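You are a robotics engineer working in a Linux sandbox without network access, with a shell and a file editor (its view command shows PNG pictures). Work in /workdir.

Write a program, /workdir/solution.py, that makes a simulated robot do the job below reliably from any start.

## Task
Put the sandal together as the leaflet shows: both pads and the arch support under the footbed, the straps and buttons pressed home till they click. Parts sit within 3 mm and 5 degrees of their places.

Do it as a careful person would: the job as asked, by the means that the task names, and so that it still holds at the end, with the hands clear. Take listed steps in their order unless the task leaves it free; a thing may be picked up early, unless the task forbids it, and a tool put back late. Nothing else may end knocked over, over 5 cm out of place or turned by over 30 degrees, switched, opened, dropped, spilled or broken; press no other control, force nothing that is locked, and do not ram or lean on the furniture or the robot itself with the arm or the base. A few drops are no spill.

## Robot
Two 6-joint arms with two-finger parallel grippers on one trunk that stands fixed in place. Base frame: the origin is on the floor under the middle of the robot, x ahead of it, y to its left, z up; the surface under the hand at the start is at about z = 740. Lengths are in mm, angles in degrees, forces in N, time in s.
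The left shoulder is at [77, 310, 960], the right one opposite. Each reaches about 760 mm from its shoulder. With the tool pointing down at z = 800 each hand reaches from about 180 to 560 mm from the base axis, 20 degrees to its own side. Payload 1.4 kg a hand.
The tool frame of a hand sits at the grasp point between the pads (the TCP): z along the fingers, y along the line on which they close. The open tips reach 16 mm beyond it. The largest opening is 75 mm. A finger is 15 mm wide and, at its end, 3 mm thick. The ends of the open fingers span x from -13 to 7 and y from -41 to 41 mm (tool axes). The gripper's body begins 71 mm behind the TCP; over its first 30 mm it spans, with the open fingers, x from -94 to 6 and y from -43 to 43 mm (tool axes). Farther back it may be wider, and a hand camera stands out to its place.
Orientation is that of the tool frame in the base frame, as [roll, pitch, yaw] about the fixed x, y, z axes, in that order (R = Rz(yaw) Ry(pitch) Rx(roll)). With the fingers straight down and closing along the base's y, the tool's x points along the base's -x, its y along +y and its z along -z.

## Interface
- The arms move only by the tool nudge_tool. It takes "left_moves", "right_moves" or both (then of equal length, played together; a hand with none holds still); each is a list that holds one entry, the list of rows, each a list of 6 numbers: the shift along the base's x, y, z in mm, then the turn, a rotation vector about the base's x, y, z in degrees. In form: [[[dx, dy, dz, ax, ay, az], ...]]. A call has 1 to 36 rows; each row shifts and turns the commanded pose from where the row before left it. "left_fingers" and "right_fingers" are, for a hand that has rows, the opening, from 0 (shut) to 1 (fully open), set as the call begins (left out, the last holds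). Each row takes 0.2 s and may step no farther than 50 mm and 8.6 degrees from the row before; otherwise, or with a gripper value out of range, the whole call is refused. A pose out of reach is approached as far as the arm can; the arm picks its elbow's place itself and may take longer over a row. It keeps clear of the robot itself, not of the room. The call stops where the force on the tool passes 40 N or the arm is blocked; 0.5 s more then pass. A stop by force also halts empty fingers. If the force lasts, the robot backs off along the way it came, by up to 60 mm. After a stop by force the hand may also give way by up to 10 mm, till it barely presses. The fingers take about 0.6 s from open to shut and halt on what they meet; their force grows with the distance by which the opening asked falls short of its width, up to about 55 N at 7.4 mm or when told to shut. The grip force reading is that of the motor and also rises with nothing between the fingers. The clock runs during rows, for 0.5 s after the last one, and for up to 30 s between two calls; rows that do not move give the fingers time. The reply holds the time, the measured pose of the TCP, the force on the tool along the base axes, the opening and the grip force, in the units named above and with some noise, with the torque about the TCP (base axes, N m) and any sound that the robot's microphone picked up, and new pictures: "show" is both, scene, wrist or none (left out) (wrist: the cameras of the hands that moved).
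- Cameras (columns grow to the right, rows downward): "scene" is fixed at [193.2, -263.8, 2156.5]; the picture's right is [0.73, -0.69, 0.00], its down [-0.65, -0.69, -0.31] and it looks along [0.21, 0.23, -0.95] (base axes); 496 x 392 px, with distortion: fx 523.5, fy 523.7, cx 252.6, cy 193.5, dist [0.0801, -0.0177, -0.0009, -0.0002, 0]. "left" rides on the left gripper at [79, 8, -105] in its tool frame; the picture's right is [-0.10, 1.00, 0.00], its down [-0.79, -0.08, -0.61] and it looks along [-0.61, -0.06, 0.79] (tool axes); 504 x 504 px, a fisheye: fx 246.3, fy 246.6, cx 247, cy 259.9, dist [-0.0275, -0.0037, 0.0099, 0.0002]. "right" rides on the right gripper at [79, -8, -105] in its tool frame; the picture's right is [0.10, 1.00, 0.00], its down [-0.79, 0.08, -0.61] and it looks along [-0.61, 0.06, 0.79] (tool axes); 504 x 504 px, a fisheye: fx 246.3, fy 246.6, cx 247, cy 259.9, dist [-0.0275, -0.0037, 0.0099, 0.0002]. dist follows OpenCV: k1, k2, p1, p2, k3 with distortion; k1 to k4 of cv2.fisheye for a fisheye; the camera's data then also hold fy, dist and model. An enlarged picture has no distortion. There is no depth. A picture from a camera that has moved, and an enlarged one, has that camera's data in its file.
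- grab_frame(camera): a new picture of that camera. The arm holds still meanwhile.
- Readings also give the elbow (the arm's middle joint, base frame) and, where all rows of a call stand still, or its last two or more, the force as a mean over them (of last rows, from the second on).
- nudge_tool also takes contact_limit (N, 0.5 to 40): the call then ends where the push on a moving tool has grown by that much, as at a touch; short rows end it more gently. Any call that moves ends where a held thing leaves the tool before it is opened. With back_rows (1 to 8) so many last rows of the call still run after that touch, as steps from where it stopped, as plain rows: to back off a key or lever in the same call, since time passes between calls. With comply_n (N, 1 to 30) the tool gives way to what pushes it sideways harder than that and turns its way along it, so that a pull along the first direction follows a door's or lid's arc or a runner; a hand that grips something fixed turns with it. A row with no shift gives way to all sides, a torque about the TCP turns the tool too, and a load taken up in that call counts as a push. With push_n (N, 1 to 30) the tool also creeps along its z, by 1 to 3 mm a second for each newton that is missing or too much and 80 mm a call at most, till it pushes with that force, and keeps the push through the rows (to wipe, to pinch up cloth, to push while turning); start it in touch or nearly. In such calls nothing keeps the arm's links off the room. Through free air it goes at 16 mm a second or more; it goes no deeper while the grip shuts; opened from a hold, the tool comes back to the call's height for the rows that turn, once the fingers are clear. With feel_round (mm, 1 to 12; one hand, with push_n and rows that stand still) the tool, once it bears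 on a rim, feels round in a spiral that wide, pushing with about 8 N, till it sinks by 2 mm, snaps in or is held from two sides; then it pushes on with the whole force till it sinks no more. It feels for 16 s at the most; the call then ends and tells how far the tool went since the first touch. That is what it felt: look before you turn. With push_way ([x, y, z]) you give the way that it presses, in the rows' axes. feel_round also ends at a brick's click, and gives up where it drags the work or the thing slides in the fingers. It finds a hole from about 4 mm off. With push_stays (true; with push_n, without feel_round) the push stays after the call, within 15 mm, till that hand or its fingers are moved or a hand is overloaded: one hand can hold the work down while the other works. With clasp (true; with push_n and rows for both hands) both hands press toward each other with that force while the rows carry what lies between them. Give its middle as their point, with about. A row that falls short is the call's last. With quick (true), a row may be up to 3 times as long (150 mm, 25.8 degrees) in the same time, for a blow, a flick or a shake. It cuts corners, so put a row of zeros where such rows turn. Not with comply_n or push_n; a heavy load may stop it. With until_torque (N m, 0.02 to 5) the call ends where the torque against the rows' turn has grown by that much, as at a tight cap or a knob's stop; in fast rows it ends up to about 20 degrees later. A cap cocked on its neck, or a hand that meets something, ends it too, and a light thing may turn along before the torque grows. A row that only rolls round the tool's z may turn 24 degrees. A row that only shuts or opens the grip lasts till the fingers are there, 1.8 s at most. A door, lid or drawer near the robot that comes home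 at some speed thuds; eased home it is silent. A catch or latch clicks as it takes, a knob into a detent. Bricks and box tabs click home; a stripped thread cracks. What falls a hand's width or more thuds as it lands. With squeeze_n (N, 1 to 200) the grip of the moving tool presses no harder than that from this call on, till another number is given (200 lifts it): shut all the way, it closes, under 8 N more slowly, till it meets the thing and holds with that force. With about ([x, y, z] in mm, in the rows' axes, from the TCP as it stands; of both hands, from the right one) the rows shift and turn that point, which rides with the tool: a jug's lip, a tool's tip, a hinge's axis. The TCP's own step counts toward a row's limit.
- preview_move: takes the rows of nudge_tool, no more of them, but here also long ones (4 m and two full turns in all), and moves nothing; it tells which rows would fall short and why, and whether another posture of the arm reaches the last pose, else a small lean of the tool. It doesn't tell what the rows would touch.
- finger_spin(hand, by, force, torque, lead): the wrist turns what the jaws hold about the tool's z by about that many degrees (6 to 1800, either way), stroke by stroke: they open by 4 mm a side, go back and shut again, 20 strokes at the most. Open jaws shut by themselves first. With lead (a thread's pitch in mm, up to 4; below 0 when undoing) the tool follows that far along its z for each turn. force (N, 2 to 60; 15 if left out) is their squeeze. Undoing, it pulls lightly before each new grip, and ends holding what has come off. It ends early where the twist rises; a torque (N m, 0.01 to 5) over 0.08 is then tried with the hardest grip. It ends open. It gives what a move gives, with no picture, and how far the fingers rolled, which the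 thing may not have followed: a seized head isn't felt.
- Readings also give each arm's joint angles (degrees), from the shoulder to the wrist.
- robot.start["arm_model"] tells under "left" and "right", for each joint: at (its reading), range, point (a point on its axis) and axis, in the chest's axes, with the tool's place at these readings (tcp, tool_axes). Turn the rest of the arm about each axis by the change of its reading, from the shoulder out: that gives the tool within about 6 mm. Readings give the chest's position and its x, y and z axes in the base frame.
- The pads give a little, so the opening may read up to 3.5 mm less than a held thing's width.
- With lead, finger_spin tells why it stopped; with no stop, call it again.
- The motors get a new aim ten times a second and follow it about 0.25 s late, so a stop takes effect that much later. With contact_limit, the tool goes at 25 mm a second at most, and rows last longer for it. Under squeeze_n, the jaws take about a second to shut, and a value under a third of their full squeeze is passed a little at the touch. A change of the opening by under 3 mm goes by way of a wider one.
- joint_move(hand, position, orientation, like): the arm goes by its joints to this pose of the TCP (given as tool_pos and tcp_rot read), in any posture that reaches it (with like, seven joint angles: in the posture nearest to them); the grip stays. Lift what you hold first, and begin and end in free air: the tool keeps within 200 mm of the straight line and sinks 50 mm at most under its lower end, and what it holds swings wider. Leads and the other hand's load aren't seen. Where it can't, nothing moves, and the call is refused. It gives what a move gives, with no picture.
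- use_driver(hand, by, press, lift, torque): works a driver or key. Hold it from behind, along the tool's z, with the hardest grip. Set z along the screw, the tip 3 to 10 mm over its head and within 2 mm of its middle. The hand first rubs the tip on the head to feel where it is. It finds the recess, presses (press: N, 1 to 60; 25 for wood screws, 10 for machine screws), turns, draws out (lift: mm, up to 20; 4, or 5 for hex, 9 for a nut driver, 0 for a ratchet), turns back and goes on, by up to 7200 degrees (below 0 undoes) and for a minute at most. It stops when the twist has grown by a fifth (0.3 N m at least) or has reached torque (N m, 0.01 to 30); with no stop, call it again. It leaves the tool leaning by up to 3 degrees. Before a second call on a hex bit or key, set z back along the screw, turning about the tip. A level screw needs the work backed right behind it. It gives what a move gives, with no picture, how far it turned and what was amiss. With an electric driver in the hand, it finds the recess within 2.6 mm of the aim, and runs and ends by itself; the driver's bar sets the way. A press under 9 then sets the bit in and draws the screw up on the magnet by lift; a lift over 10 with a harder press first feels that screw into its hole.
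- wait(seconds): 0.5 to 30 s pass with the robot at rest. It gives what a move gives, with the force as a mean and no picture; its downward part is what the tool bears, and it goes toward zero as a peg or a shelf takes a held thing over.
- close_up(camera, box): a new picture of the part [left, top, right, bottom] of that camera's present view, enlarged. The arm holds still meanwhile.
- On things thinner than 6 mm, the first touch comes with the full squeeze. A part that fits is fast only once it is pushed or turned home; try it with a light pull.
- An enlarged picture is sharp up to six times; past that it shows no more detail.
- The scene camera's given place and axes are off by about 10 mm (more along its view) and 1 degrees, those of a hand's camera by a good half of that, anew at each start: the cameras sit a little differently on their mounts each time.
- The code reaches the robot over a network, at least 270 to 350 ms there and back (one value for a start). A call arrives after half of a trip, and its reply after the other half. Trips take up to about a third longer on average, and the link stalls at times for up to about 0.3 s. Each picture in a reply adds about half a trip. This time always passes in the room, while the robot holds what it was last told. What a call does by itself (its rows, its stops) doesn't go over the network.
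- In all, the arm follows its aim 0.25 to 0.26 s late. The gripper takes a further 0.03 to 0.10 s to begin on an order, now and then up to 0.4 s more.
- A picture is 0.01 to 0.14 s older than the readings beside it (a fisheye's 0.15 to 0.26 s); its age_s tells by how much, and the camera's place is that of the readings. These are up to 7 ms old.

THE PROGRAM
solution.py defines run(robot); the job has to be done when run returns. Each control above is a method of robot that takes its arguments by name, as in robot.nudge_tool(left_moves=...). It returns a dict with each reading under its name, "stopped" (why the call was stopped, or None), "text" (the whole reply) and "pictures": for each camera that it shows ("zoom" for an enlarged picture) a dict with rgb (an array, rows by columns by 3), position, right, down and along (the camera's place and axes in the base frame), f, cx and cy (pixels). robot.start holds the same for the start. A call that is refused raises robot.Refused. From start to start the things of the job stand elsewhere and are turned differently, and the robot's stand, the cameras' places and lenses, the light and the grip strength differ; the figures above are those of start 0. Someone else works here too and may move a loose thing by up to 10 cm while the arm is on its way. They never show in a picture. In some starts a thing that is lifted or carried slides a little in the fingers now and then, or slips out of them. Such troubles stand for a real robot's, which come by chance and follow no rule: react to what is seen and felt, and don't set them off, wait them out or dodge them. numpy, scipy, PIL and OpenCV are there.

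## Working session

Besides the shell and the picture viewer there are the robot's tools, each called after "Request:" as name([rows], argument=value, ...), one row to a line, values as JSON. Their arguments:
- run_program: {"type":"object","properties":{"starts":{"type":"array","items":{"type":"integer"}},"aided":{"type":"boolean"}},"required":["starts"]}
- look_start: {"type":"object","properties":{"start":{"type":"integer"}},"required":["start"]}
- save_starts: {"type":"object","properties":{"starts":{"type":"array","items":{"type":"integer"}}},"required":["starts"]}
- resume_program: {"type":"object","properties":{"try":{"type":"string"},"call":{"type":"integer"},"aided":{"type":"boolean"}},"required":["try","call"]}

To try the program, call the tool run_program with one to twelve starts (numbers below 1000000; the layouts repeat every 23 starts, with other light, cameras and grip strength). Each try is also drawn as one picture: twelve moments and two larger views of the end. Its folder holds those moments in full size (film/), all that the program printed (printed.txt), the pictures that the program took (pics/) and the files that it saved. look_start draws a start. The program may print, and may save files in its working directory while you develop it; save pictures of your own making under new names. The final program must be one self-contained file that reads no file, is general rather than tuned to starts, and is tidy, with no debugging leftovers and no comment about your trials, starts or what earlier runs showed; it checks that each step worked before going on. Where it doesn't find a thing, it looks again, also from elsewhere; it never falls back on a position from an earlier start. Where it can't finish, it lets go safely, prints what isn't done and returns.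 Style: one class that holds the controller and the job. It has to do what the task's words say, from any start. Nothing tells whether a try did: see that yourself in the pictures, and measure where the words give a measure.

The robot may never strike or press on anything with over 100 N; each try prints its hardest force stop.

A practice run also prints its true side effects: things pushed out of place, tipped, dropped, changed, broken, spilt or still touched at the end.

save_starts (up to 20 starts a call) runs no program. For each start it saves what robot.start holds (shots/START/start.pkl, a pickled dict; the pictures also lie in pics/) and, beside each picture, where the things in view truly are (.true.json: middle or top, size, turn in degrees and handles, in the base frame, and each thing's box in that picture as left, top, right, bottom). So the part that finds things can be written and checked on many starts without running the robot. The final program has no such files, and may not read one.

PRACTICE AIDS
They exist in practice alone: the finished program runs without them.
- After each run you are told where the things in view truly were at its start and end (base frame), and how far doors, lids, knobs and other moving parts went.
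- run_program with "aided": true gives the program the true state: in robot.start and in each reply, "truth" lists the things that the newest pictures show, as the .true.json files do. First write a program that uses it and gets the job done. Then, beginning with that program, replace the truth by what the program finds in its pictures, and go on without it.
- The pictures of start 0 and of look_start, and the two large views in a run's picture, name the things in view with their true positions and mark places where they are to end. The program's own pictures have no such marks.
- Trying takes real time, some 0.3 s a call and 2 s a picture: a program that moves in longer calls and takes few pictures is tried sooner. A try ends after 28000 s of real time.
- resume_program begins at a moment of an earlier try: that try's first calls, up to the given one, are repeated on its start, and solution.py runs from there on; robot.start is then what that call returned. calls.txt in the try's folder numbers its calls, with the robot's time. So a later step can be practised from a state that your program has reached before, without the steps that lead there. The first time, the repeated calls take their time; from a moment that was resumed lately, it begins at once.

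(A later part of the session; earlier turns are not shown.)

```bash
cd /workdir; ls; wc -l src/*.py; cat src/70_job.py
```

```text
__pycache__
dev
mont.py
o1.txt
o2.txt
pics
runs
shots
solution.py
src
start0
tab.py
tab2.py
   145 src/10_geom.py
   180 src/20_solid.py
   219 src/30_parts.py
   123 src/40_arm.py
   251 src/50_vision.py
    51 src/60_room.py
  1005 src/70_job.py
  1974 total
# ---------------------------------------------------------------- the job

# Where the right hand looks at the table from (x, y, z, pitch, yaw, lean); the left hand mirrors them.
LOOKOUTS = [(240, -300, 1010, 3, 0, 0), (290, -310, 1000, 0, -70, 12), (350, -330, 1000, 5, 80, -32),
            (490, -320, 1090, 38, 60, -15), (460, -310, 1060, 30, 0, 0), (520, -110, 1090, 35, -60, 0),
            (300, -110, 1010, 8, 15, 0), (310, -240, 900, -8, -15, 0)]
APPROACH = 35.0  # from how far back a hand comes to a part, or with it to its place
REGRIP = 14.0  # the cost of setting a part down on its way
PULL = 11.0  # a sole that costs more to grip is first drawn nearer
PATIENCE = 7  # how many attempts in a row may end with no further part in place
RISES = [(0, 0), (50, 0), (110, 20), (190, 60)]  # up and toward the shoulder, at either end of a way


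class SandalJob:
    def __init__(self, robot):
        self.robot = robot
        self.readings = robot.start
        self.arms = [self.make_arm(hand, side) for hand, side in zip(HANDS, (1, -1))]
        self.outsole = make_outsole()
        self.steps = make_steps()
        self.footbed = self.steps[3]
        self.boards = [make_board(), make_board()]
        self.leaflet = make_leaflet()
        self.parts = [self.outsole] + self.steps
        self.sockets = np.zeros(MAP_SIZE, bool)
        self.chest = np.array(robot.start["chest position"])
        self.anchors, self.sightings, self.dead_ends = [], [], []
        self.setbacks = (RuntimeError, robot.Refused)

    def make_arm(self, hand, side):
        start = self.robot.start
        pivots = start["arm_model"][hand]["point"]
        arm = Record(hand=hand, side=side, base=shift(np.add(start["chest position"], [*pivots[0][:2], pivots[1][2]])),
                     errors=USUAL_ERRORS.copy(), lag=np.zeros(6), sag=np.zeros(6), samples=0, parked=False,
                     held=None, grip=None, span=0.0, picked_at=None, lens=start["pictures"][hand], grey=np.full(3, 110, np.float32))
        arm.goal = self.joints(arm)
        arm.mount = frame(CAMERA_AT * [1, side, 1], *(inv(self.read_tool(arm)) @ camera_pose(arm.lens))[:3, :3].T)
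        return arm

    # ------------------------------------------------------------ readings and motion

    def read_tool(self, arm):
        roll, pitch, yaw = self.readings[f"{arm.hand}_tcp_rot"]
        return shift(self.readings[f"{arm.hand}_tool_pos"]) @ about(Z, yaw) @ about(Y, pitch) @ about(X, roll)

    def joints(self, arm):
        return joints_at(inv(arm.base) @ self.read_tool(arm))

    def width(self, arm):
        return self.readings[f"{arm.hand}_gripper_width"]

    def tool(self, arm, q=None):
        """Where the tool truly is, now or at these joint readings."""
        return true_tool(arm.base, self.joints(arm) if q is None else q, arm.errors)

    def joints_for(self, arm, pose, exact=True):
        """The joint readings at which the tool truly has this pose."""
        q = joints_at(inv(moved(arm.base, arm.errors[12:18])) @ pose @ shift(-arm.errors[18:]))
        return q - (deflection(q - arm.errors[:6], arm.errors) if exact else arm.errors[:6])

    def nudge(self, arm, rows, opening=None, **options):
        """Plays rows of any number. A stop, a row that falls short or the loss of the held part is a setback."""
        if opening is not None:
            options[f"{arm.hand}_fingers"] = float(np.clip(opening / FULL_OPENING, 0, 1))
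        for first in range(0, len(rows), 36):
            options[f"{arm.hand}_moves"] = [np.round(rows[first:first + 36], 4).tolist()]
            self.readings = self.robot.nudge_tool(**options)
            self.listen(arm)
            if arm.held and self.width(arm) < arm.span / 2:
                part, arm.held = arm.held, None
                raise RuntimeError(f"the {part.name} has slipped out of the {arm.hand} hand")
            if self.readings["stopped"]:
                raise RuntimeError(self.readings["stopped"])
            if "out of reach" in self.readings["text"]:
                raise RuntimeError(f"the {arm.hand} arm cannot go there")

    def listen(self, arm):
        """A snap tells that the held part has clicked home; after a pop, any fastened part may be loose."""
        heard = self.readings.get("heard") or ""
        if "snap" in heard and arm.held and arm.held.clicks:
            arm.held.seated = True
        if "pop" in heard:
            for part in self.steps:
                part.doubted = part.seated and part.clicks
            raise RuntimeError("something has popped out")

    def start_afresh(self, arm):
        """Counts further moves from where the hand is, wherever its command lies."""
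        arm.goal, arm.sag, arm.samples = self.joints(arm), np.zeros(6), 0

    def drive(self, arm, path, opening=None):
        """Plays joint readings, one a row. The command leads each joint by its sag and by its friction."""
        commands = [arm.goal + arm.sag + arm.lag]
        for q in path:
            arm.lag = np.where(np.abs(q - arm.goal) > 0.04, np.sign(q - arm.goal) * FRICTION, arm.lag)
            arm.goal = q
            commands.append(q + arm.sag + arm.lag)
        poses = chain(commands)[:, 6]
        rows = gap(poses[1:], poses[:-1])
        parts = np.int32(np.maximum(np.linalg.norm(rows[:, :3], axis=1) / 49, np.linalg.norm(rows[:, 3:], axis=1) / 8.5)) + 1
        self.nudge(arm, np.repeat(rows / parts[:, None], parts, 0), opening)

    def glide(self, arm, pose, pace=10.0):
        """Goes along a straight line, by pace in each row."""
        start = self.tool(arm, arm.goal)
        step = gap(pose, start)
        rows = int(max(norm(step[:3]) / pace, norm(step[3:]) / 4)) + 1
        self.drive(arm, self.joints_for(arm, moved(start, np.outer(np.arange(1, rows + 1) / rows, step))))

    def close_in(self, arm, pose, way=-Z):
        """Comes to a pose as if moving along way, and learns how far the joints sag there.

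        Every joint takes a run-up, so that its friction is known.
        """
        q = self.joints_for(arm, pose)
        run_up = np.where(self.joints_for(arm, shift(way) @ pose) < q, -RUN_UP, RUN_UP)
        self.drive(arm, [q - run_up, q - run_up / 2, q])
        if norm((self.tool(arm) - pose)[:3, 3]) > 30:
            raise RuntimeError(f"the {arm.hand} hand does not get where it should")
        arm.samples = min(arm.samples + 1, 4)
        short = (arm.goal - self.joints(arm)) / arm.samples
        arm.sag, arm.goal = arm.sag + short, arm.goal - short

    def press(self, arm, force, rows):
        """Lets the hand creep straight down for so many rows, or back, till it pushes with this force."""
        before = self.joints(arm)
        self.nudge(arm, np.zeros((rows, 6)), push_n=force, push_way=[0, 0, -1])
        arm.goal = arm.goal + self.joints(arm) - before

    def set_fingers(self, arm, opening):
        self.nudge(arm, np.zeros((3, 6)), opening)

    def joint_path(self, arm, stations):
        """Joint readings from here through the stations, one for each row."""
        path = [arm.goal]
        for q in stations:
            poses = chain(np.linspace(path[-1], q, 21))[:, 6]
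            steps = gap(poses[1:], poses[:-1])
            rows = 20 * max(np.linalg.norm(steps[:, :3], axis=1).max() / 40, np.linalg.norm(steps[:, 3:], axis=1).max() / 7)
            path += list(np.linspace(path[-1], q, int(rows) + 2)[1:])
        return np.array(path[1:])

    def lifted(self, arm, q, up, back):
        tool = self.tool(arm, q)
        inward = unit((arm.base - tool)[:3, 3] * [1, 1, 0])
        return np.clip(self.joints_for(arm, shift(Z * up + inward * back) @ tool), LOW + 1, HIGH - 1) if up else q

    def route(self, arm, goal):
        """Stations of a short way to the joint readings goal that keeps clear of everything."""
        start, room = self.joints(arm), self.room(arm)
        points = HAND + OPENS * FULL_OPENING * 0.6
        if arm.held:
            points = np.vstack([points, apply(inv(arm.grip), arm.held.skin[:100])])
        firsts, lasts = ([self.lifted(arm, q, *rise) for rise in RISES] for q in (start, goal))
        routes = np.array([[start, a, b, c, goal] for a in firsts for c in lasts
                           for b in ((a + c) / 2, self.lookout(arm, 0), np.r_[(a + c)[0] / 2, self.lookout(arm, 0)[1:]])])
        tools = self.tool(arm, np.linspace(routes[:, :-1], routes[:, 1:], 10, axis=2))
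        steps = gap(tools[:, :, 1:], tools[:, :, :-1])
        length = np.linalg.norm(steps * [1, 1, 1, 2, 2, 2], axis=-1)
        lack = MARGINS[-1] - clearance(room, apply(tools[:, :, 1:], points)).min(-1)
        return routes[(length * (1 + (np.minimum(lack, 70) / 16) ** 4)).sum((1, 2)).argmin(), 1:]

    def travel(self, arm, goal, opening=None):
        """Takes a hand to the joint readings goal, the other one waiting out of its way."""
        for other in self.arms:
            if other is not arm and not other.parked:
                self.park(other)
        self.follow_route(arm, goal, opening)

    def follow_route(self, arm, goal, opening=None):
        arm.parked = False
        self.start_afresh(arm)
        self.drive(arm, [*self.joint_path(arm, self.route(arm, goal)), goal], opening)

    def park(self, arm):
        self.follow_route(arm, self.lookout(arm, 0))
        arm.parked = True

    def lookout(self, arm, k):
        x, y, z, pitch, yaw, lean = LOOKOUTS[k]
        return self.joints_for(arm, shift((x, -y * arm.side, z)) @ about(Y, -pitch) @ down(-yaw * arm.side, lean))

    # ------------------------------------------------------------ free space

    def standing(self, without=()):
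        """The parts whose places are known and that no hand holds."""
        held = [part for arm in self.arms if arm.held for part in self.with_contents(arm.held)]
        away = [part.name for part in (*without, *held)]
        return [part for part in self.parts if part.pose is not None and part.name not in away]

    def with_contents(self, part):
        return [part] + [other for other in self.steps if other.seated and part is self.outsole]

    def table_top(self):
        """The cells that are surely on the table: those between the things that were clearly seen on it."""
        things = self.boards + [part for part in self.standing() if part.clear]
        return area(np.vstack([apply(thing.pose, thing.skin[:400]) for thing in things]))

    def leaflet_heights(self):
        top = self.leaflet.shape.V.max(0)
        x, y = np.moveaxis((np.moveaxis(np.indices(MAP_SIZE), 0, -1) * CELL + MAP_CORNER - self.leaflet.pose[:2, 3]) @ self.leaflet.pose[:2, :2], -1, 0)
        return np.float32(TABLE + np.clip(x / top[0], 0, 1) * top[2] * (np.abs(y) < top[1] + 3))

    def ground(self):
        """The heights of all that stays in place. Far from the known table there may be walls."""
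        heights = np.full(MAP_SIZE, TABLE, np.float32)
        if self.leaflet.pose is not None:
            shoulders = area(np.array([(0, -330), (0, 330), (200, 330), (200, -330)]))
            known = area(np.argwhere(self.table_top() | shoulders)[::20] * CELL + MAP_CORNER)
            heights += np.maximum(0, distance_to(known) - 70) ** 2 / 25
            for board in self.boards:
                heights[area(apply(board.pose, board.shape.V))] = BOARD_TOP
            heights[self.sockets] = SOCKET_TOP
            heights = np.maximum(heights, self.leaflet_heights())
        heights[area(self.chest + box(*CHEST, 1000))] = self.chest[2] + CHEST[1, 2]
        return heights

    def heights(self, without=()):
        heights = self.ground()
        for part in self.standing(without):
            on_map(heights, apply(part.pose, part.skin))
        return heights

    def room(self, arm, without=()):
        """What a hand has to keep clear of, the other hand in its waiting place included."""
        heights = self.heights(without)
        other = self.arms[arm is self.arms[0]]
        heights[area(apply(self.tool(other, self.lookout(other, 0)), HAND))] = 1300
        return swell(heights)

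    def settled(self, part, T):
        """A measured pose, raised or lowered till the part rests on what is under it."""
        points = apply(T, part.skin)
        under = cv2.erode(self.heights(self.with_contents(part)), np.ones((5, 5)))
        return raised(T, np.clip((under[cells(points)] - points[:, 2]).max(), -10, 10))

    def vantage(self, part, earlier=()):
        """A hand and its joint readings for a good look at a part, from elsewhere than the earlier views."""
        best, point = (np.inf, None, None), apply(part.pose, part.middle)
        pitch, yaw, distance = (a.ravel() for a in np.meshgrid([-20, 0, 15, 30, 45], range(-90, 91, 30), [0, 50, 110, 200]))
        distance = distance + max(210, 2.2 * part.radius)
        for arm in self.arms:
            turns = about(Z, heading(point - arm.base[:3, 3])) @ about(Y, -pitch) @ about(Z, yaw) @ down()
            poses = shift(point) @ turns @ shift(-apply(arm.mount, np.outer(distance, (0, -0.3, 0.95))))
            q = self.joints_for(arm, poses)
            toward = unit((poses @ arm.mount)[:, :3, 3] - point)
            room = self.room(arm, [part])
            free = clearance(room, apply(poses, HAND + OPENS * FULL_OPENING)).min(-1)
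            sight = clearance(room, point + toward[:, None] * np.outer(distance, np.linspace(0.12, 0.9, 25))[..., None]).min(-1)
            cost = strain(q) + (44 - free) ** 2 / 100 + 10 * np.clip(1 - sight / 12, 0, 2) + distance / 50 + 10 * (1 - toward[:, 2]) + arm.parked
            for view in earlier:
                cost += 8 * np.exp(-(np.linalg.norm(toward - unit(view.pose[:3, 3] - point), axis=1) / 0.6) ** 2)
            if cost.min() < best[0] and not arm.held:
                best = (cost.min(), arm, q[cost.argmin()])
        return best[1:]

    # ------------------------------------------------------------ pictures

    def view(self, arm, cam):
        """A hand camera's picture, with the joint readings and the opening that belong to it."""
        view = make_view(cam, self.tool(arm) @ arm.mount)
        view.arm, view.q, view.width = arm, self.joints(arm), self.width(arm)
        view.mask = self.robot_mask(view)
        view.grey, view.likeness, view.unexplained = arm.grey, {}, 1 - view.mask
        return view

    def robot_mask(self, view):
        """Where the robot itself, or the rim of the lens, fills a view."""
        to_camera = inv(view.pose)
        clouds = [apply(inv(view.arm.mount), piece) for piece in hand_pieces(view.width)[2:-1]]
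        edges = np.linspace(*CHEST[:, 1], 12)
        clouds += [apply(to_camera, self.chest + box((CHEST[0, 0], a, CHEST[0, 2]), (CHEST[1, 0], b, CHEST[1, 2]), 40))
< truncated lines 296-729 >
...return reached

    def lift(self, arm, reached):
        """Lifts the gripped part, which may or may not have come round as the fingers shut."""
        self.glide(arm, raised(self.tool(arm), APPROACH))
        others = [reached, moved(reached, gap(arm.grip, reached) / 2)]
        if not self.measure_grip(arm, self.look_at_hand(arm), others):
            self.travel(arm, self.lookout(arm, 0))
            self.check_grip(arm, self.look_at_hand(arm), others)

    def look_at_hand(self, arm):
        return [self.look_at(arm, surroundings(arm.held, self.held_pose(arm)))]

    def held_pose(self, arm):
        return self.tool(arm) @ inv(arm.grip)

    def withdraw(self, arm, opening, distance=APPROACH):
        """Opens the fingers and backs away. A hand that bore on the part sinks as it opens, and first rises again."""
        arm.held, tool = None, self.tool(arm)
        self.set_fingers(arm, opening)
        self.start_afresh(arm)
        self.glide(arm, tool)
        self.glide(arm, tool @ shift(-distance * Z), 7)

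    def let_go(self, arm):
        self.withdraw(arm, self.width(arm) + LEEWAY)

    def leave_standing(self, arm):
        """Opens the fingers as wide as there is room round the held part, and backs away till they are clear of it."""
        room, tool, points = self.room(arm), self.tool(arm), cKDTree(apply(arm.held.pose, arm.held.skin))
        openings = np.minimum(self.width(arm) + LEEWAY * np.array([1, 1.6, 2.4, 3.2]), FULL_OPENING)
        hands = apply(tool, HAND + OPENS * openings[:, None, None])
        opening = openings[np.argmax(np.minimum(points.query(hands)[0].min(-1), 11) + 3 * np.minimum(clearance(room, hands).min(-1), 4))]
        distances = APPROACH + np.array([0, 12, 24])
        ends = tool @ shift(-np.outer(distances, Z))
        nearness = points.query(apply(ends, HAND + OPENS * opening))[0].min(-1)
        costs = self.tightness(arm, room, ends, np.full(3, opening)) + strain(self.joints_for(arm, ends))
        self.note("leave", arm.held, Record(opening=opening, nearness=nearness.round(), costs=costs.round()))
        self.withdraw(arm, opening, distances[np.argmin(costs - np.minimum(nearness, 25))])

    def set_down(self, arm, pose):
        part = arm.held
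        self.travel(arm, self.joints_for(arm, raised(pose, 28) @ arm.grip))
        self.close_in(arm, raised(pose, 20) @ arm.grip)
        if self.measure_grip(arm, self.look_at_hand(arm)):
            self.close_in(arm, raised(pose, 10) @ arm.grip)
        self.press(arm, 6, 10)
        self.note("down", part, Record(pose=pose))
        self.put(part, self.settled(part, self.held_pose(arm)))
        self.leave_standing(arm)

    def aim(self, arm, work, pressing=False):
        """Looks at the held part and its seat together; gives the outsole's pose, near work, as this hand sees it."""
        part, views = arm.held, [self.picture(arm)]
        if part is not self.footbed:
            points = np.vstack([surroundings(part, self.held_pose(arm)), surroundings(part, work @ part.seat)])
            views.append(self.close_up(arm, apply(inv(views[0].pose), points)))
        if not pressing:
            self.check_grip(arm, views)
        for view in views:
            view.blockers = [triangles(part.shape, inv(view.pose) @ self.held_pose(arm))]
        found = fit_large(self.whole(self.outsole).shape, work, views)
        self.note("aim", part, found)
        if found.share < 0.35:
            raise RuntimeError("the outsole is not where it was seen")
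        return found.pose

    def hover(self, arm, pose, tolerance):
        """Brings the held part to a pose, again and again till the joints happen to stop near enough."""
        feet = arm.held.skin[arm.held.skin[:, 2] < 3][:60]
        for count in range(12):
            self.close_in(arm, pose @ arm.grip)
            off = apply(self.held_pose(arm), feet) - apply(pose, feet)
            if np.linalg.norm(off[:, :2], axis=1).max() < tolerance * (1 + count / 6) and abs(off[:, 2].mean()) < 2.5:
                return

    def has_entered(self, arm, work):
        """Whether the held part has sunk into its place on the outsole, rather than onto a rim."""
        off = (self.held_pose(arm) - work @ arm.held.seat)[:3, 3]
        self.note("entered", arm.held, Record(pose=work @ arm.held.seat))
        return off[2] < arm.held.proud and norm(off[:2]) < 7

    def press_home(self, arm):
        """Presses the held part, which has entered its place, harder and harder till it clicks."""
        for force in arm.held.forces:
            if not arm.held.seated:
                self.press(arm, force, 6)
                self.note("pushed", arm.held, Record(pose=self.outsole.pose @ arm.held.seat))
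        self.press(arm, 6, 4)

    def leave_seated(self, arm, work):
        part = arm.held
        part.seated = True
        self.put(self.outsole, shift([*work[:2, 3], self.outsole.pose[2, 3]]) @ about(Z, heading(work[:3, 0])))
        self.let_go(arm)
        self.check(part)

    def seat(self, arm, fold):
        """Puts the held part into its place on the outsole, and presses it home."""
        part, work = arm.held, self.outsole.pose

        def over(height):
            return raised(work @ part.seat @ fold, part.entry + height)

        self.travel(arm, self.joints_for(arm, over(26) @ arm.grip))
        self.close_in(arm, over(18) @ arm.grip)
        if part is not self.footbed:
            work = self.aim(arm, work)
        for _ in range(4):
            self.close_in(arm, over(6) @ arm.grip)
            work = self.aim(arm, work)
            self.hover(arm, over(4), part.tolerance)
            self.note("ready", part, Record(pose=over(-part.entry)))
            self.press(arm, 8, 7)
            self.note("touch", part, Record(pose=over(-part.entry)))
            entered = part.seated or self.has_entered(arm, self.aim(arm, work, True))
            if entered and part.clicks:
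                self.press_home(arm)
            if part.seated or (entered and not part.clicks):
                return self.leave_seated(arm, work)
            self.glide(arm, raised(self.tool(arm), (over(14) @ arm.grip - self.tool(arm))[2, 3]), 5)
            arm.samples = 0
        raise RuntimeError(f"the {part.name} does not go into its place")

    def misfit(self, part, views):
        """How far the views show a part from its place, each view being set right by the outsole."""
        work, rest = self.outsole.pose, self.whole(self.outsole, part).shape
        due, aligned = work @ part.seat, []
        for view in views:
            view.blockers = [triangles(part.top, inv(view.pose) @ due)]
            found = fit_large(rest, work, [view])
            pose = work @ inv(found.pose) @ view.pose
            aligned.append(make_view(view.cam, pose, [triangles(rest, inv(pose) @ work)] * part.clicks, view.mask))
            self.note("align", part, found)
        found = best_of((fit(part.top, T, aligned, (3, 2, 1.5, 1, 0.7), (3, 6), slack=0.4) for T in jogged(due, 4)), 0.85)
        off = np.linalg.norm(apply(found.pose, part.top.V) - apply(due, part.top.V), axis=1).max()
        self.note("check", part, Record(off=off, share=found.share))
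        return off if found.share > 0.5 else np.inf

    def in_place(self, part):
        """Whether a part is seen to sit in its place; before it says no, it also looks from elsewhere."""
        limit, views = 6 if part.clicks else 3, self.inspect(part, 35)
        return self.misfit(part, views) < limit or self.misfit(part, self.inspect(part, 35, views)) < limit

    def check(self, part):
        if not self.in_place(part):
            part.seated = False
            raise RuntimeError(f"the {part.name} does not sit in its place")

    def carry(self, arm, plan, seating):
        """Chooses among the places of a plan for the held part; gives its pose there and whether that is a goal.

        Where none can be reached with this grip, the part goes back to where it was.
        """
        part = arm.held
        efforts = self.efforts(part, plan.places, arm, arm.grip[None], np.array([arm.span + LEEWAY]), self.room(arm))[:, 0] + plan.rest[:, None]
        efforts[:plan.goals] += seating
        if efforts.min(initial=np.inf) == np.inf:
            return self.settled(part, arm.picked_at @ inv(arm.grip)), False
        place, fold = np.unravel_index(efforts.argmin(), efforts.shape)
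        self.note("place", part, Record(place=place, goals=plan.goals, cost=efforts.min()))
        return plan.places[place] @ part.folds[fold], place < plan.goals

    def bring(self, part, goals=None, costs=None, reserved=None):
        """Takes a part to one of the goals, or else into its seat. Where the grip has to change, it is set down on the way.

        A part that stands in its seat already is only pressed home.
        """
        seating = part.seating if goals is None else np.zeros(len(part.grips))
        to_seat = goals is None
        if to_seat:
            goals, costs = raised(self.outsole.pose @ part.seat, part.entry)[None], np.zeros(1)
            part.seated = part.doubted = False
        for _ in range(7):
            self.locate(part)
            near = to_seat and norm((part.pose - goals[0])[:2, 3]) < 12
            if near and not part.clicks and self.in_place(part):
                part.seated = True
                return self.put(self.outsole, self.outsole.pose)
            plan = self.prospects(part, goals, costs, seating, reserved)
            hand, k, fold = np.unravel_index(plan.picks.argmin(), plan.picks.shape)
            self.note("plan", part, Record(hand=hand, k=k, cost=plan.picks.min(), ease=plan.ease, skew=part.ways.costs[k]))
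            if plan.picks.min() == np.inf and plan.ease < PULL / 3:
                self.dead_ends += [self.outsole.pose] * to_seat
                raise RuntimeError(f"no hand can take the {part.name} to its place")
            if part.hooks and len(self.with_contents(part)) == 1 and (plan.ease > PULL or plan.picks.min() == np.inf):
                cost, *pull = self.best_pull(part)
                self.note("pull", part, Record(cost=cost))
                if cost < plan.ease + 1.5 * PULL:
                    self.pull(part, *pull)
                    continue
            if plan.picks.min() == np.inf:
                raise RuntimeError(f"no hand reaches the {part.name}")
            arm = self.arms[hand]
            reached = self.grasp(part, arm, k, part.folds[fold])
            if near and part.clicks and self.has_entered(arm, self.aim(arm, self.outsole.pose)):
                self.press_home(arm)
                return self.leave_seated(arm, self.outsole.pose)
            self.lift(arm, reached)
            pose, arrived = self.carry(arm, plan, seating[part.ways.grip[k]])
            if arrived and to_seat:
                return self.seat(arm, inv(goals[0]) @ pose)
            self.set_down(arm, pose)
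            if arrived:
                return None
        raise RuntimeError(f"the {part.name} does not get any nearer to its place")

    def to_do(self):
        return [part for part in self.steps if not part.seated]

    def place_outsole(self):
        """Brings the outsole to where the hands can work on it, clearing that place first.

        It stays where it is while a loose part lies on it, and a sandal half done is less readily moved.
        """
        for _ in range(6):
            poses, costs, distances = self.work_places()
            best = costs.argmin()
            self.note("work", self.outsole, Record(pose=poses[best], cost=costs[best], stay=costs[0]))
            outline = area(apply(self.outsole.pose, self.outsole.skin))
            laden = any(outline[cells(apply(part.pose, part.middle))] for part in self.to_do())
            if laden or costs[0] < costs[best] + REGRIP * (1 + 2 * self.footbed.seated):
                return
            if distances[best].min() < 12:
                reserved = distance_to(area(apply(poses[best], self.outsole.skin))) < 60
                part = self.to_do()[distances[best].argmin()]
                goals = self.stopovers(part, reserved)
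                self.bring(part, goals, np.zeros(len(goals)), reserved)
            else:
                free = np.argsort(np.where(distances.min(1) < 12, np.inf, costs))[:60]
                self.bring(self.outsole, poses[free], costs[free])
                return

    def on_top(self, part):
        return part.seated and not any(other.seated and part.name in other.covers for other in self.steps)

    def review(self):
        """Measures where the outsole lies, and makes sure that the topmost of its parts are still in place."""
        self.locate(self.outsole)
        for part in filter(self.on_top, self.steps):
            self.check(part)

    def put_aside(self, arm):
        """Sets the held part down well away from the outsole, in case that has been moved."""
        part = arm.held
        places = self.stopovers(part, distance_to(area(apply(self.outsole.pose, self.outsole.skin))) < 60)
        self.set_down(arm, self.carry(arm, Record(places=places, rest=np.zeros(len(places)), goals=0), 0)[0])

    def free_hands(self):
        """Takes the hands out of whatever they were doing, setting down what they hold."""
        for arm in self.arms:
            if arm.held and arm.held.seated:
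                self.start_afresh(arm)
                self.let_go(arm)
            if not arm.parked and self.outsole.pose is not None:
                self.start_afresh(arm)
                self.drive(arm, self.joint_path(arm, [self.lifted(arm, arm.goal, 20, 0)]))
            if arm.held:
                self.put_aside(arm)

    def assemble(self):
        self.survey()
        if self.to_do():
            self.place_outsole()
        self.review()
        for part in self.steps:
            if not part.seated or (part.doubted and self.on_top(part)):
                self.bring(part)
        self.review()

    def attempt(self, *actions):
        """Does the actions in turn; tells whether they went without a setback."""
        try:
            for action in actions:
                action()
        except self.setbacks as setback:
            print(f"Setback: {setback}.")
            return False
        return True

    def retire(self):
        self.free_hands()
        for arm in self.arms:
            self.park(arm)

    def run(self):
        done, fewest, stalls = False, len(self.steps), 0
        while not done and stalls < PATIENCE:
            done = self.attempt(self.free_hands, self.assemble)
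            stalls = 0 if len(self.to_do()) < fewest else stalls + 1
            fewest = min(fewest, len(self.to_do()))
        any(self.attempt(self.retire) for _ in range(3))
        if done:
            print("The sandal is put together.")
        else:
            print("Not done:", ", ".join(part.name for part in self.to_do()) or "the last look at the sandal")


def run(robot):
    SandalJob(robot).run()
```

```bash
cd /workdir; sed -n 294,560p src/70_job.py
```

```text
        middle = np.clip((pixels.min(0) + pixels.max(0)) / 2, half, 503 - half)
        frame_box = [int(v) for v in (*(middle - half), *(middle + half))]
        return self.view(arm, self.robot.close_up(camera=arm.hand, box=frame_box)["pictures"]["zoom"])

    def look_at(self, arm, points):
        """A picture that shows these points, enlarged if they allow it."""
        points = apply(inv(self.tool(arm) @ arm.mount), points)
        return self.close_up(arm, points) if np.ptp(project(arm.lens, points), axis=0).max() < 300 else self.picture(arm)

    # ------------------------------------------------------------ calibration

    def fit_mount(self, arm, views):
        """Finds how the camera sits on the hand from pictures of the fingers."""
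        fingers = [finger_shape(view.width) for view in views]

        def fit_from(mount):
            for reach in 10, 8, 6, 5, 4, 3, 2, 1.5, 1, 0.6:
                rows = [edge_rows(shape, np.eye(4), make_view(view.cam, mount), reach, 200) for shape, view in zip(fingers, views)]
                J, offset, clear, pixels = map(np.concatenate, zip(*rows))
                J = -np.c_[J[:, :3], J[:, 3:] - np.radians(np.cross(mount[:3, 3], J[:, :3]))]
                step, _, hits = robust_step(J, offset, clear, pixels, np.repeat([0.03, 10], 3), gap(arm.mount, mount))
                mount = moved(mount, step)
            return Record(pose=mount, share=hits.mean())

        arm.mount = best_of(map(fit_from, jogged(arm.mount, 10))).pose

    def sight(self, view, anchor, found):
        """Notes where a view shows a thing that lies flat, the anchor with this number."""
        floor = np.diag(np.repeat([0.5, 0.15], 3) ** 2)
        noise = np.linalg.inv(found.information + 1e-5 * np.eye(6)) + floor
        self.sightings.append(Record(arm=view.arm, q=view.q, anchor=anchor, root=np.linalg.inv(np.linalg.cholesky(noise)),
                                     seen=view.arm.mount @ inv(view.pose) @ found.pose))

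    def calibrate(self):
        """Fits the errors of both arms, and the places of the anchors, to all sightings."""
        if not self.sightings:
            return
        hand = np.array([HANDS.index(sighting.arm.hand) for sighting in self.sightings])
        base = np.array([arm.base for arm in self.arms])[hand]
        q, anchor, root, seen = (np.array([getattr(s, key) for s in self.sightings]) for key in ("q", "anchor", "root", "seen"))
        n = len(USUAL_ERRORS)

        def unpack(x):
            steps = np.zeros((len(self.anchors), 6))
            steps[:, [0, 1, 5]] = x[2 * n:].reshape(-1, 3) * [100, 100, 30]
            return USUAL_ERRORS + x[:2 * n].reshape(2, n) * ERROR_SPREAD, moved(np.array(self.anchors), steps)

        def misfit(x):
            errors, anchors = unpack(x)
            off = np.einsum("nij,nj->ni", root, gap(true_tool(base, q, errors[hand]) @ seen, anchors[anchor]))
            return np.r_[x, (off / (1 + (off ** 2).sum(1, keepdims=True) / 20) ** 0.35).ravel()]

        first = [(arm.errors - USUAL_ERRORS) / ERROR_SPREAD for arm in self.arms] + [np.zeros(3 * len(self.anchors))]
        errors, anchors = unpack(least_squares(misfit, np.concatenate(first), ftol=1e-4, max_nfev=15).x)
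        self.anchors = list(anchors)
        for arm, values in zip(self.arms, errors):
            arm.errors = values

    def find_boards(self, views):
        """Finds both boards and calibrates the arms by them."""
        board = self.boards[0]
        poses = raised(postures(board, 48), BOARD_TOP - TABLE)
        self.anchors = [T for _, T in guesses(views, "green", board.skin[:90], poses, (50, -700), (750, 600), 2, surround=100)]
        for reaches in (30, 30, 20, 12, 6), (12, 6, 3), (4, 2, 1):
            self.sightings = []
            for view in views:
                view.pose = self.tool(view.arm, view.q) @ view.arm.mount
                for k, T in enumerate(self.anchors):
                    found = fit(board.shape, T, [view], reaches, (reaches[0], reaches[0] / 6))
                    if found.share > 0.45 and found.hits > 40:
                        self.sight(view, k, found)
            self.calibrate()
        for view in views:
            view.pose = self.tool(view.arm, view.q) @ view.arm.mount
        for board, T in zip(self.boards, self.anchors):
            board.pose = T

    def measure_grey(self, views):
        """Takes the table's grey, as each hand camera shows it, from between and round the boards."""
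        a, b = (board.pose for board in self.boards)
        rim = np.c_[np.vstack([oblong(300, 300, 20), circle(205)]), np.zeros(56)]
        places = np.vstack([apply(a, rim), apply(b, rim), apply(shift((a + b)[:3, 3] / 2), rim * 0.6)])
        for arm in self.arms:
            colours = []
            for view in (view for view in views if view.arm is arm):
                col, row = np.clip(project(view.cam, apply(inv(view.pose), places)), 0, 503).astype(int).T
                colours.append(view.rgb[row, col][view.mask[row, col] == 0])
            colours = np.vstack(colours) + 3.0
            tints = np.log(colours / colours.mean(1, keepdims=True))
            arm.grey = np.median(colours[np.linalg.norm(tints - np.median(tints, 0), axis=1) < 0.08], 0) - 3
        for view in views:
            view.grey, view.likeness = view.arm.grey, {}

    # ------------------------------------------------------------ finding the parts

    def look_round(self, calibrating=False):
        """Pictures of the whole table from the lookouts of both hands."""
        views = []
        for arm in self.arms:
            own = []
            for k in range(len(LOOKOUTS)):
                self.travel(arm, self.lookout(arm, k), FULL_OPENING)
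                own.append(self.picture(arm))
            if calibrating:
                fingers = [self.close_up(arm, apply(inv(arm.mount), finger_rings(FULL_OPENING)[:, :6].reshape(-1, 3)))]
                self.travel(arm, self.lookout(arm, 0), 20)
                fingers.append(self.close_up(arm, apply(inv(arm.mount), finger_rings(20)[:, :7].reshape(-1, 3))))
                self.fit_mount(arm, own[-3:] + fingers)
            views += own
        return views

    def find_leaflet(self, views):
        right, left = sorted((board.pose[:3, 3] for board in self.boards), key=lambda middle: middle[1])
        facing = heading(left - right) - 90
        middle = ((left + right) / 2 + about(Z, facing)[:3, 0] * 200)[:2]
        (_, T), = guesses(views, "white", self.leaflet.border, about(Z, facing + np.arange(-45, 46, 3.0)), middle - 300, middle + 300, 1)
        self.leaflet.pose = fit(self.leaflet.shape, T, views, (20, 12, 6, 4), (30, 30, 5, 0.3, 1, 10), 80).pose

    def find_part(self, part, views):
        """The pose in which a part best meets what is still unexplained in the views.

        The outsole is sought by the footbed or the toe strap where those cover it. Near where a part was, it is likelier.
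        """
        mark = [other for other in self.with_contents(part) if other.colour in (part.colour, "tan", "red")][-1]
        marks = apply(mark.seat if mark.seated else np.eye(4), mark.skin[:90])
        middles = np.array([board.pose[:2, 3] for board in self.boards])
        poses = raised(postures(part, 48) if part.radius > 30 else part.rests[:1], 4)
        options = guesses(views, mark.colour, marks, poses, middles.min(0) - 280, middles.max(0) + 280, 30, 10 + part.radius / 5,
                          heights=self.leaflet_heights())
        shape, best = self.whole(part).shape, (-np.inf, options[0][1])
        for score, T in options:
            score = np.sqrt(max(score, 0)) * 0.5 ** sum(norm(apply(T, part.middle) - place) < 25 for place in part.missed)
            if part.pose is not None and norm((T - part.pose)[:2, 3]) > 130:
                score *= 0.7
            if score * 0.85 > best[0]:
                found = fit(shape, T, nearest(views, T[:3, 3], 7), (10, 7, 5, 3, 2), (8, 10), 60, 1)
                best = max(best, (score * found.share, found.pose), key=lambda option: option[0])
        self.note("find", part, Record(score=best[0], at=best[1][:3, 3].round()))
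        part.clear = best[0] > 0.3
        return best[1]

    def find_parts(self, views):
        explain(views, self.leaflet)
        for part in sorted([self.outsole] + self.to_do(), key=lambda part: -part.radius):
            self.put(part, self.find_part(part, views))
            for found in self.with_contents(part):
                explain(views, found)

    def find_sockets(self, views):
        boards = np.logical_or(*(area(apply(board.pose, board.shape.V)) for board in self.boards))
        self.sockets = boards & (plan_view(views, "tan", [*MAP_CORNER, SOCKET_TOP], CELL, MAP_SIZE) > 0.4)

    def survey(self):
        """Finds all parts; the first time, it also finds what stands about them and calibrates the arms."""
        first = self.outsole.pose is None
        views = self.look_round(first)
        if first:
            self.find_boards(views)
            self.measure_grey(views)
            self.find_leaflet(views)
        self.find_parts(views)
        if first:
            self.find_sockets(views)
        self.note("survey", self.outsole, Record())

    def inspect(self, part, margin, earlier=()):
        """Two enlarged views of a part with a margin round it, from elsewhere than the earlier ones."""
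        views = []
        for _ in range(2):
            arm, q = self.vantage(part, [*earlier, *views])
            self.travel(arm, q, FULL_OPENING)
            around = apply(part.pose, part.middle) + ball(part.radius + margin)
            views.append(self.close_up(arm, apply(inv(self.tool(arm) @ arm.mount), around)))
        return views

    def locate(self, part):
        """Measures where a loose part lies now, or the outsole with what is seated in it."""
        views = self.inspect(part, 10)
        near = distance_to(area(apply(part.pose, part.skin[:200]))) < 8
        found = fit_closely(self.whole(part), part.pose, views, np.ptp(self.heights(self.with_contents(part))[near]) < 1)
        self.note("locate", part, found)
        part.clear = found.share > 0.45
        if not part.clear:
            part.missed.append(apply(part.pose, part.middle))
            raise RuntimeError(f"the {part.name} is not where it was seen")
        self.put(part, self.settled(part, found.pose))

    def put(self, part, pose):
        """Notes a part's pose, and so those of all that is seated in it."""
        part.pose = pose
        for other in self.steps:
            if other.seated:
                other.pose = self.outsole.pose @ other.seat

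    def whole(self, part, but=None):
        """A part as it shows: the outsole with what is seated in it."""
        shown = [other for other in self.with_contents(part)[1 + 3 * self.footbed.seated:] if other is not but]
        return Record(**{**vars(part), "shape": joined([part.shape] + [placed(other.seat, other.top) for other in shown])})

    def note(self, *things):
        pass

    # ------------------------------------------------------------ planning

    def efforts(self, part, poses, arm, grips, openings, room=None):
        """What it costs a hand to hold a part in each of the poses, by each grip, turned by each symmetry."""
        local = part.folds[None] @ grips[:, None]
        costs = np.full((len(poses), *local.shape[:2]), np.inf)
        lowest = (poses[:, 2, :] @ (local @ np.c_[HAND[::9], np.ones(len(HAND[::9]))].T)).min(-1)
        at = np.nonzero(np.moveaxis(lowest, -1, 0) > TABLE)
        tools, openings = poses[at[0]] @ local[at[1:]], np.minimum(openings[at[1]], FULL_OPENING)
        cost = np.zeros(len(tools))
        stages = tools, tools @ shift(-APPROACH * Z), raised(tools, APPROACH * 0.7)
        for stage in stages:
            ok = cost < np.inf
            cost[ok] += strain(self.joints_for(arm, stage[ok], exact=len(tools) < 20000)) / 2 if ok.any() else 0
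        for stage in stages[:2] if room is not None else ():
            ok = cost < np.inf
            cost[ok] += self.tightness(arm, room, stage[ok], openings[ok]) if ok.any() else 0
        costs[at] = cost
        return costs

    def tightness(self, arm, room, tools, openings):
        """A cost for how near a hand and its wrist come to things."""
        return crowding(room, tools, openings) + elbow_room(room, arm.base @ chain(self.joints_for(arm, tools, False)))

    def resting(self, part, spots, count, heights):
        """The poses at these spots in which a part lies level on the table or a board, with room round it. A sole may overhang a little."""
        poses, overhang = postures(part, count), 24 if part.hooks else 0
        outlines = apply(poses, part.skin[:150]) * [1, 1, 0]
        kernel = np.ones((11, 11))
        high, low = cv2.dilate(heights, kernel), cv2.erode(np.where(distance_to(self.table_top()) <= overhang, heights, 0), kernel)
        under = cells(spots[:, None, None] + outlines)
        top = high[under].max(-1)
        spot, posture = np.nonzero((top - low[under].min(-1) < 1) & (top < BOARD_TOP + 1))
        return shift(spots[spot] * [1, 1, 0] + np.outer(top[spot, posture], Z)) @ poses[posture]

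    def stopovers(self, part, reserved=None):
        """Poses for setting a part down: near each hand and between both, away from other things and the edge."""
        heights = self.heights(self.with_contents(part))
        if reserved is not None:
            heights[reserved] = 1000
        spots = np.argwhere(self.table_top()[::8, ::8]) * 8 * CELL + MAP_CORNER
        poses = self.resting(part, np.c_[spots, np.zeros(len(spots))], 12, heights)
        middles, rests = apply(poses, part.middle)[:, :2].round(), poses[:, 2, 2].round()
        _, spot, turns = np.unique(np.c_[middles, rests], axis=0, return_inverse=True, return_counts=True)
        spare = distance_to(heights > BOARD_TOP + 1)[cells(middles)] - part.radius
        risk = 1.5 * (np.maximum(0, 70 - spare) + np.maximum(0, 45 - distance_to(~self.table_top())[cells(middles)]))
        reach = [np.abs(np.linalg.norm(middles - arm.base[:2, 3], axis=1) - 350) for arm in self.arms]
        taken = np.zeros(len(poses), bool)
        for rest in np.unique(rests):
            for cost in *reach, np.maximum(*reach):
                cost = np.where(rests == rest, cost + risk + 60 / turns[spot], np.inf)
                for _ in range(3):
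                    best = cost.argmin()
                    taken |= (spot == spot[best]) & (cost < np.inf)
                    cost[np.linalg.norm(middles - middles[best], axis=1) < 45] = np.inf
        return poses[taken]

    def picking(self, part, arm, room):
        """What it costs a hand to take a part in each way, turned by each symmetry. A way that was tried before costs more."""
        ways = part.ways
        costs = self.efforts(part, part.pose[None], arm, ways.poses, ways.openings, room)[0] + ways.costs[:, None]
        way, fold = np.nonzero(costs < np.inf)
        tools = part.pose @ part.folds[fold] @ ways.poses[way]
        for tool in part.tried:
            costs[way, fold] += 3 * np.exp(-np.square((tools - tool)[:, :3, :3]).sum((1, 2)) / 0.3)
```

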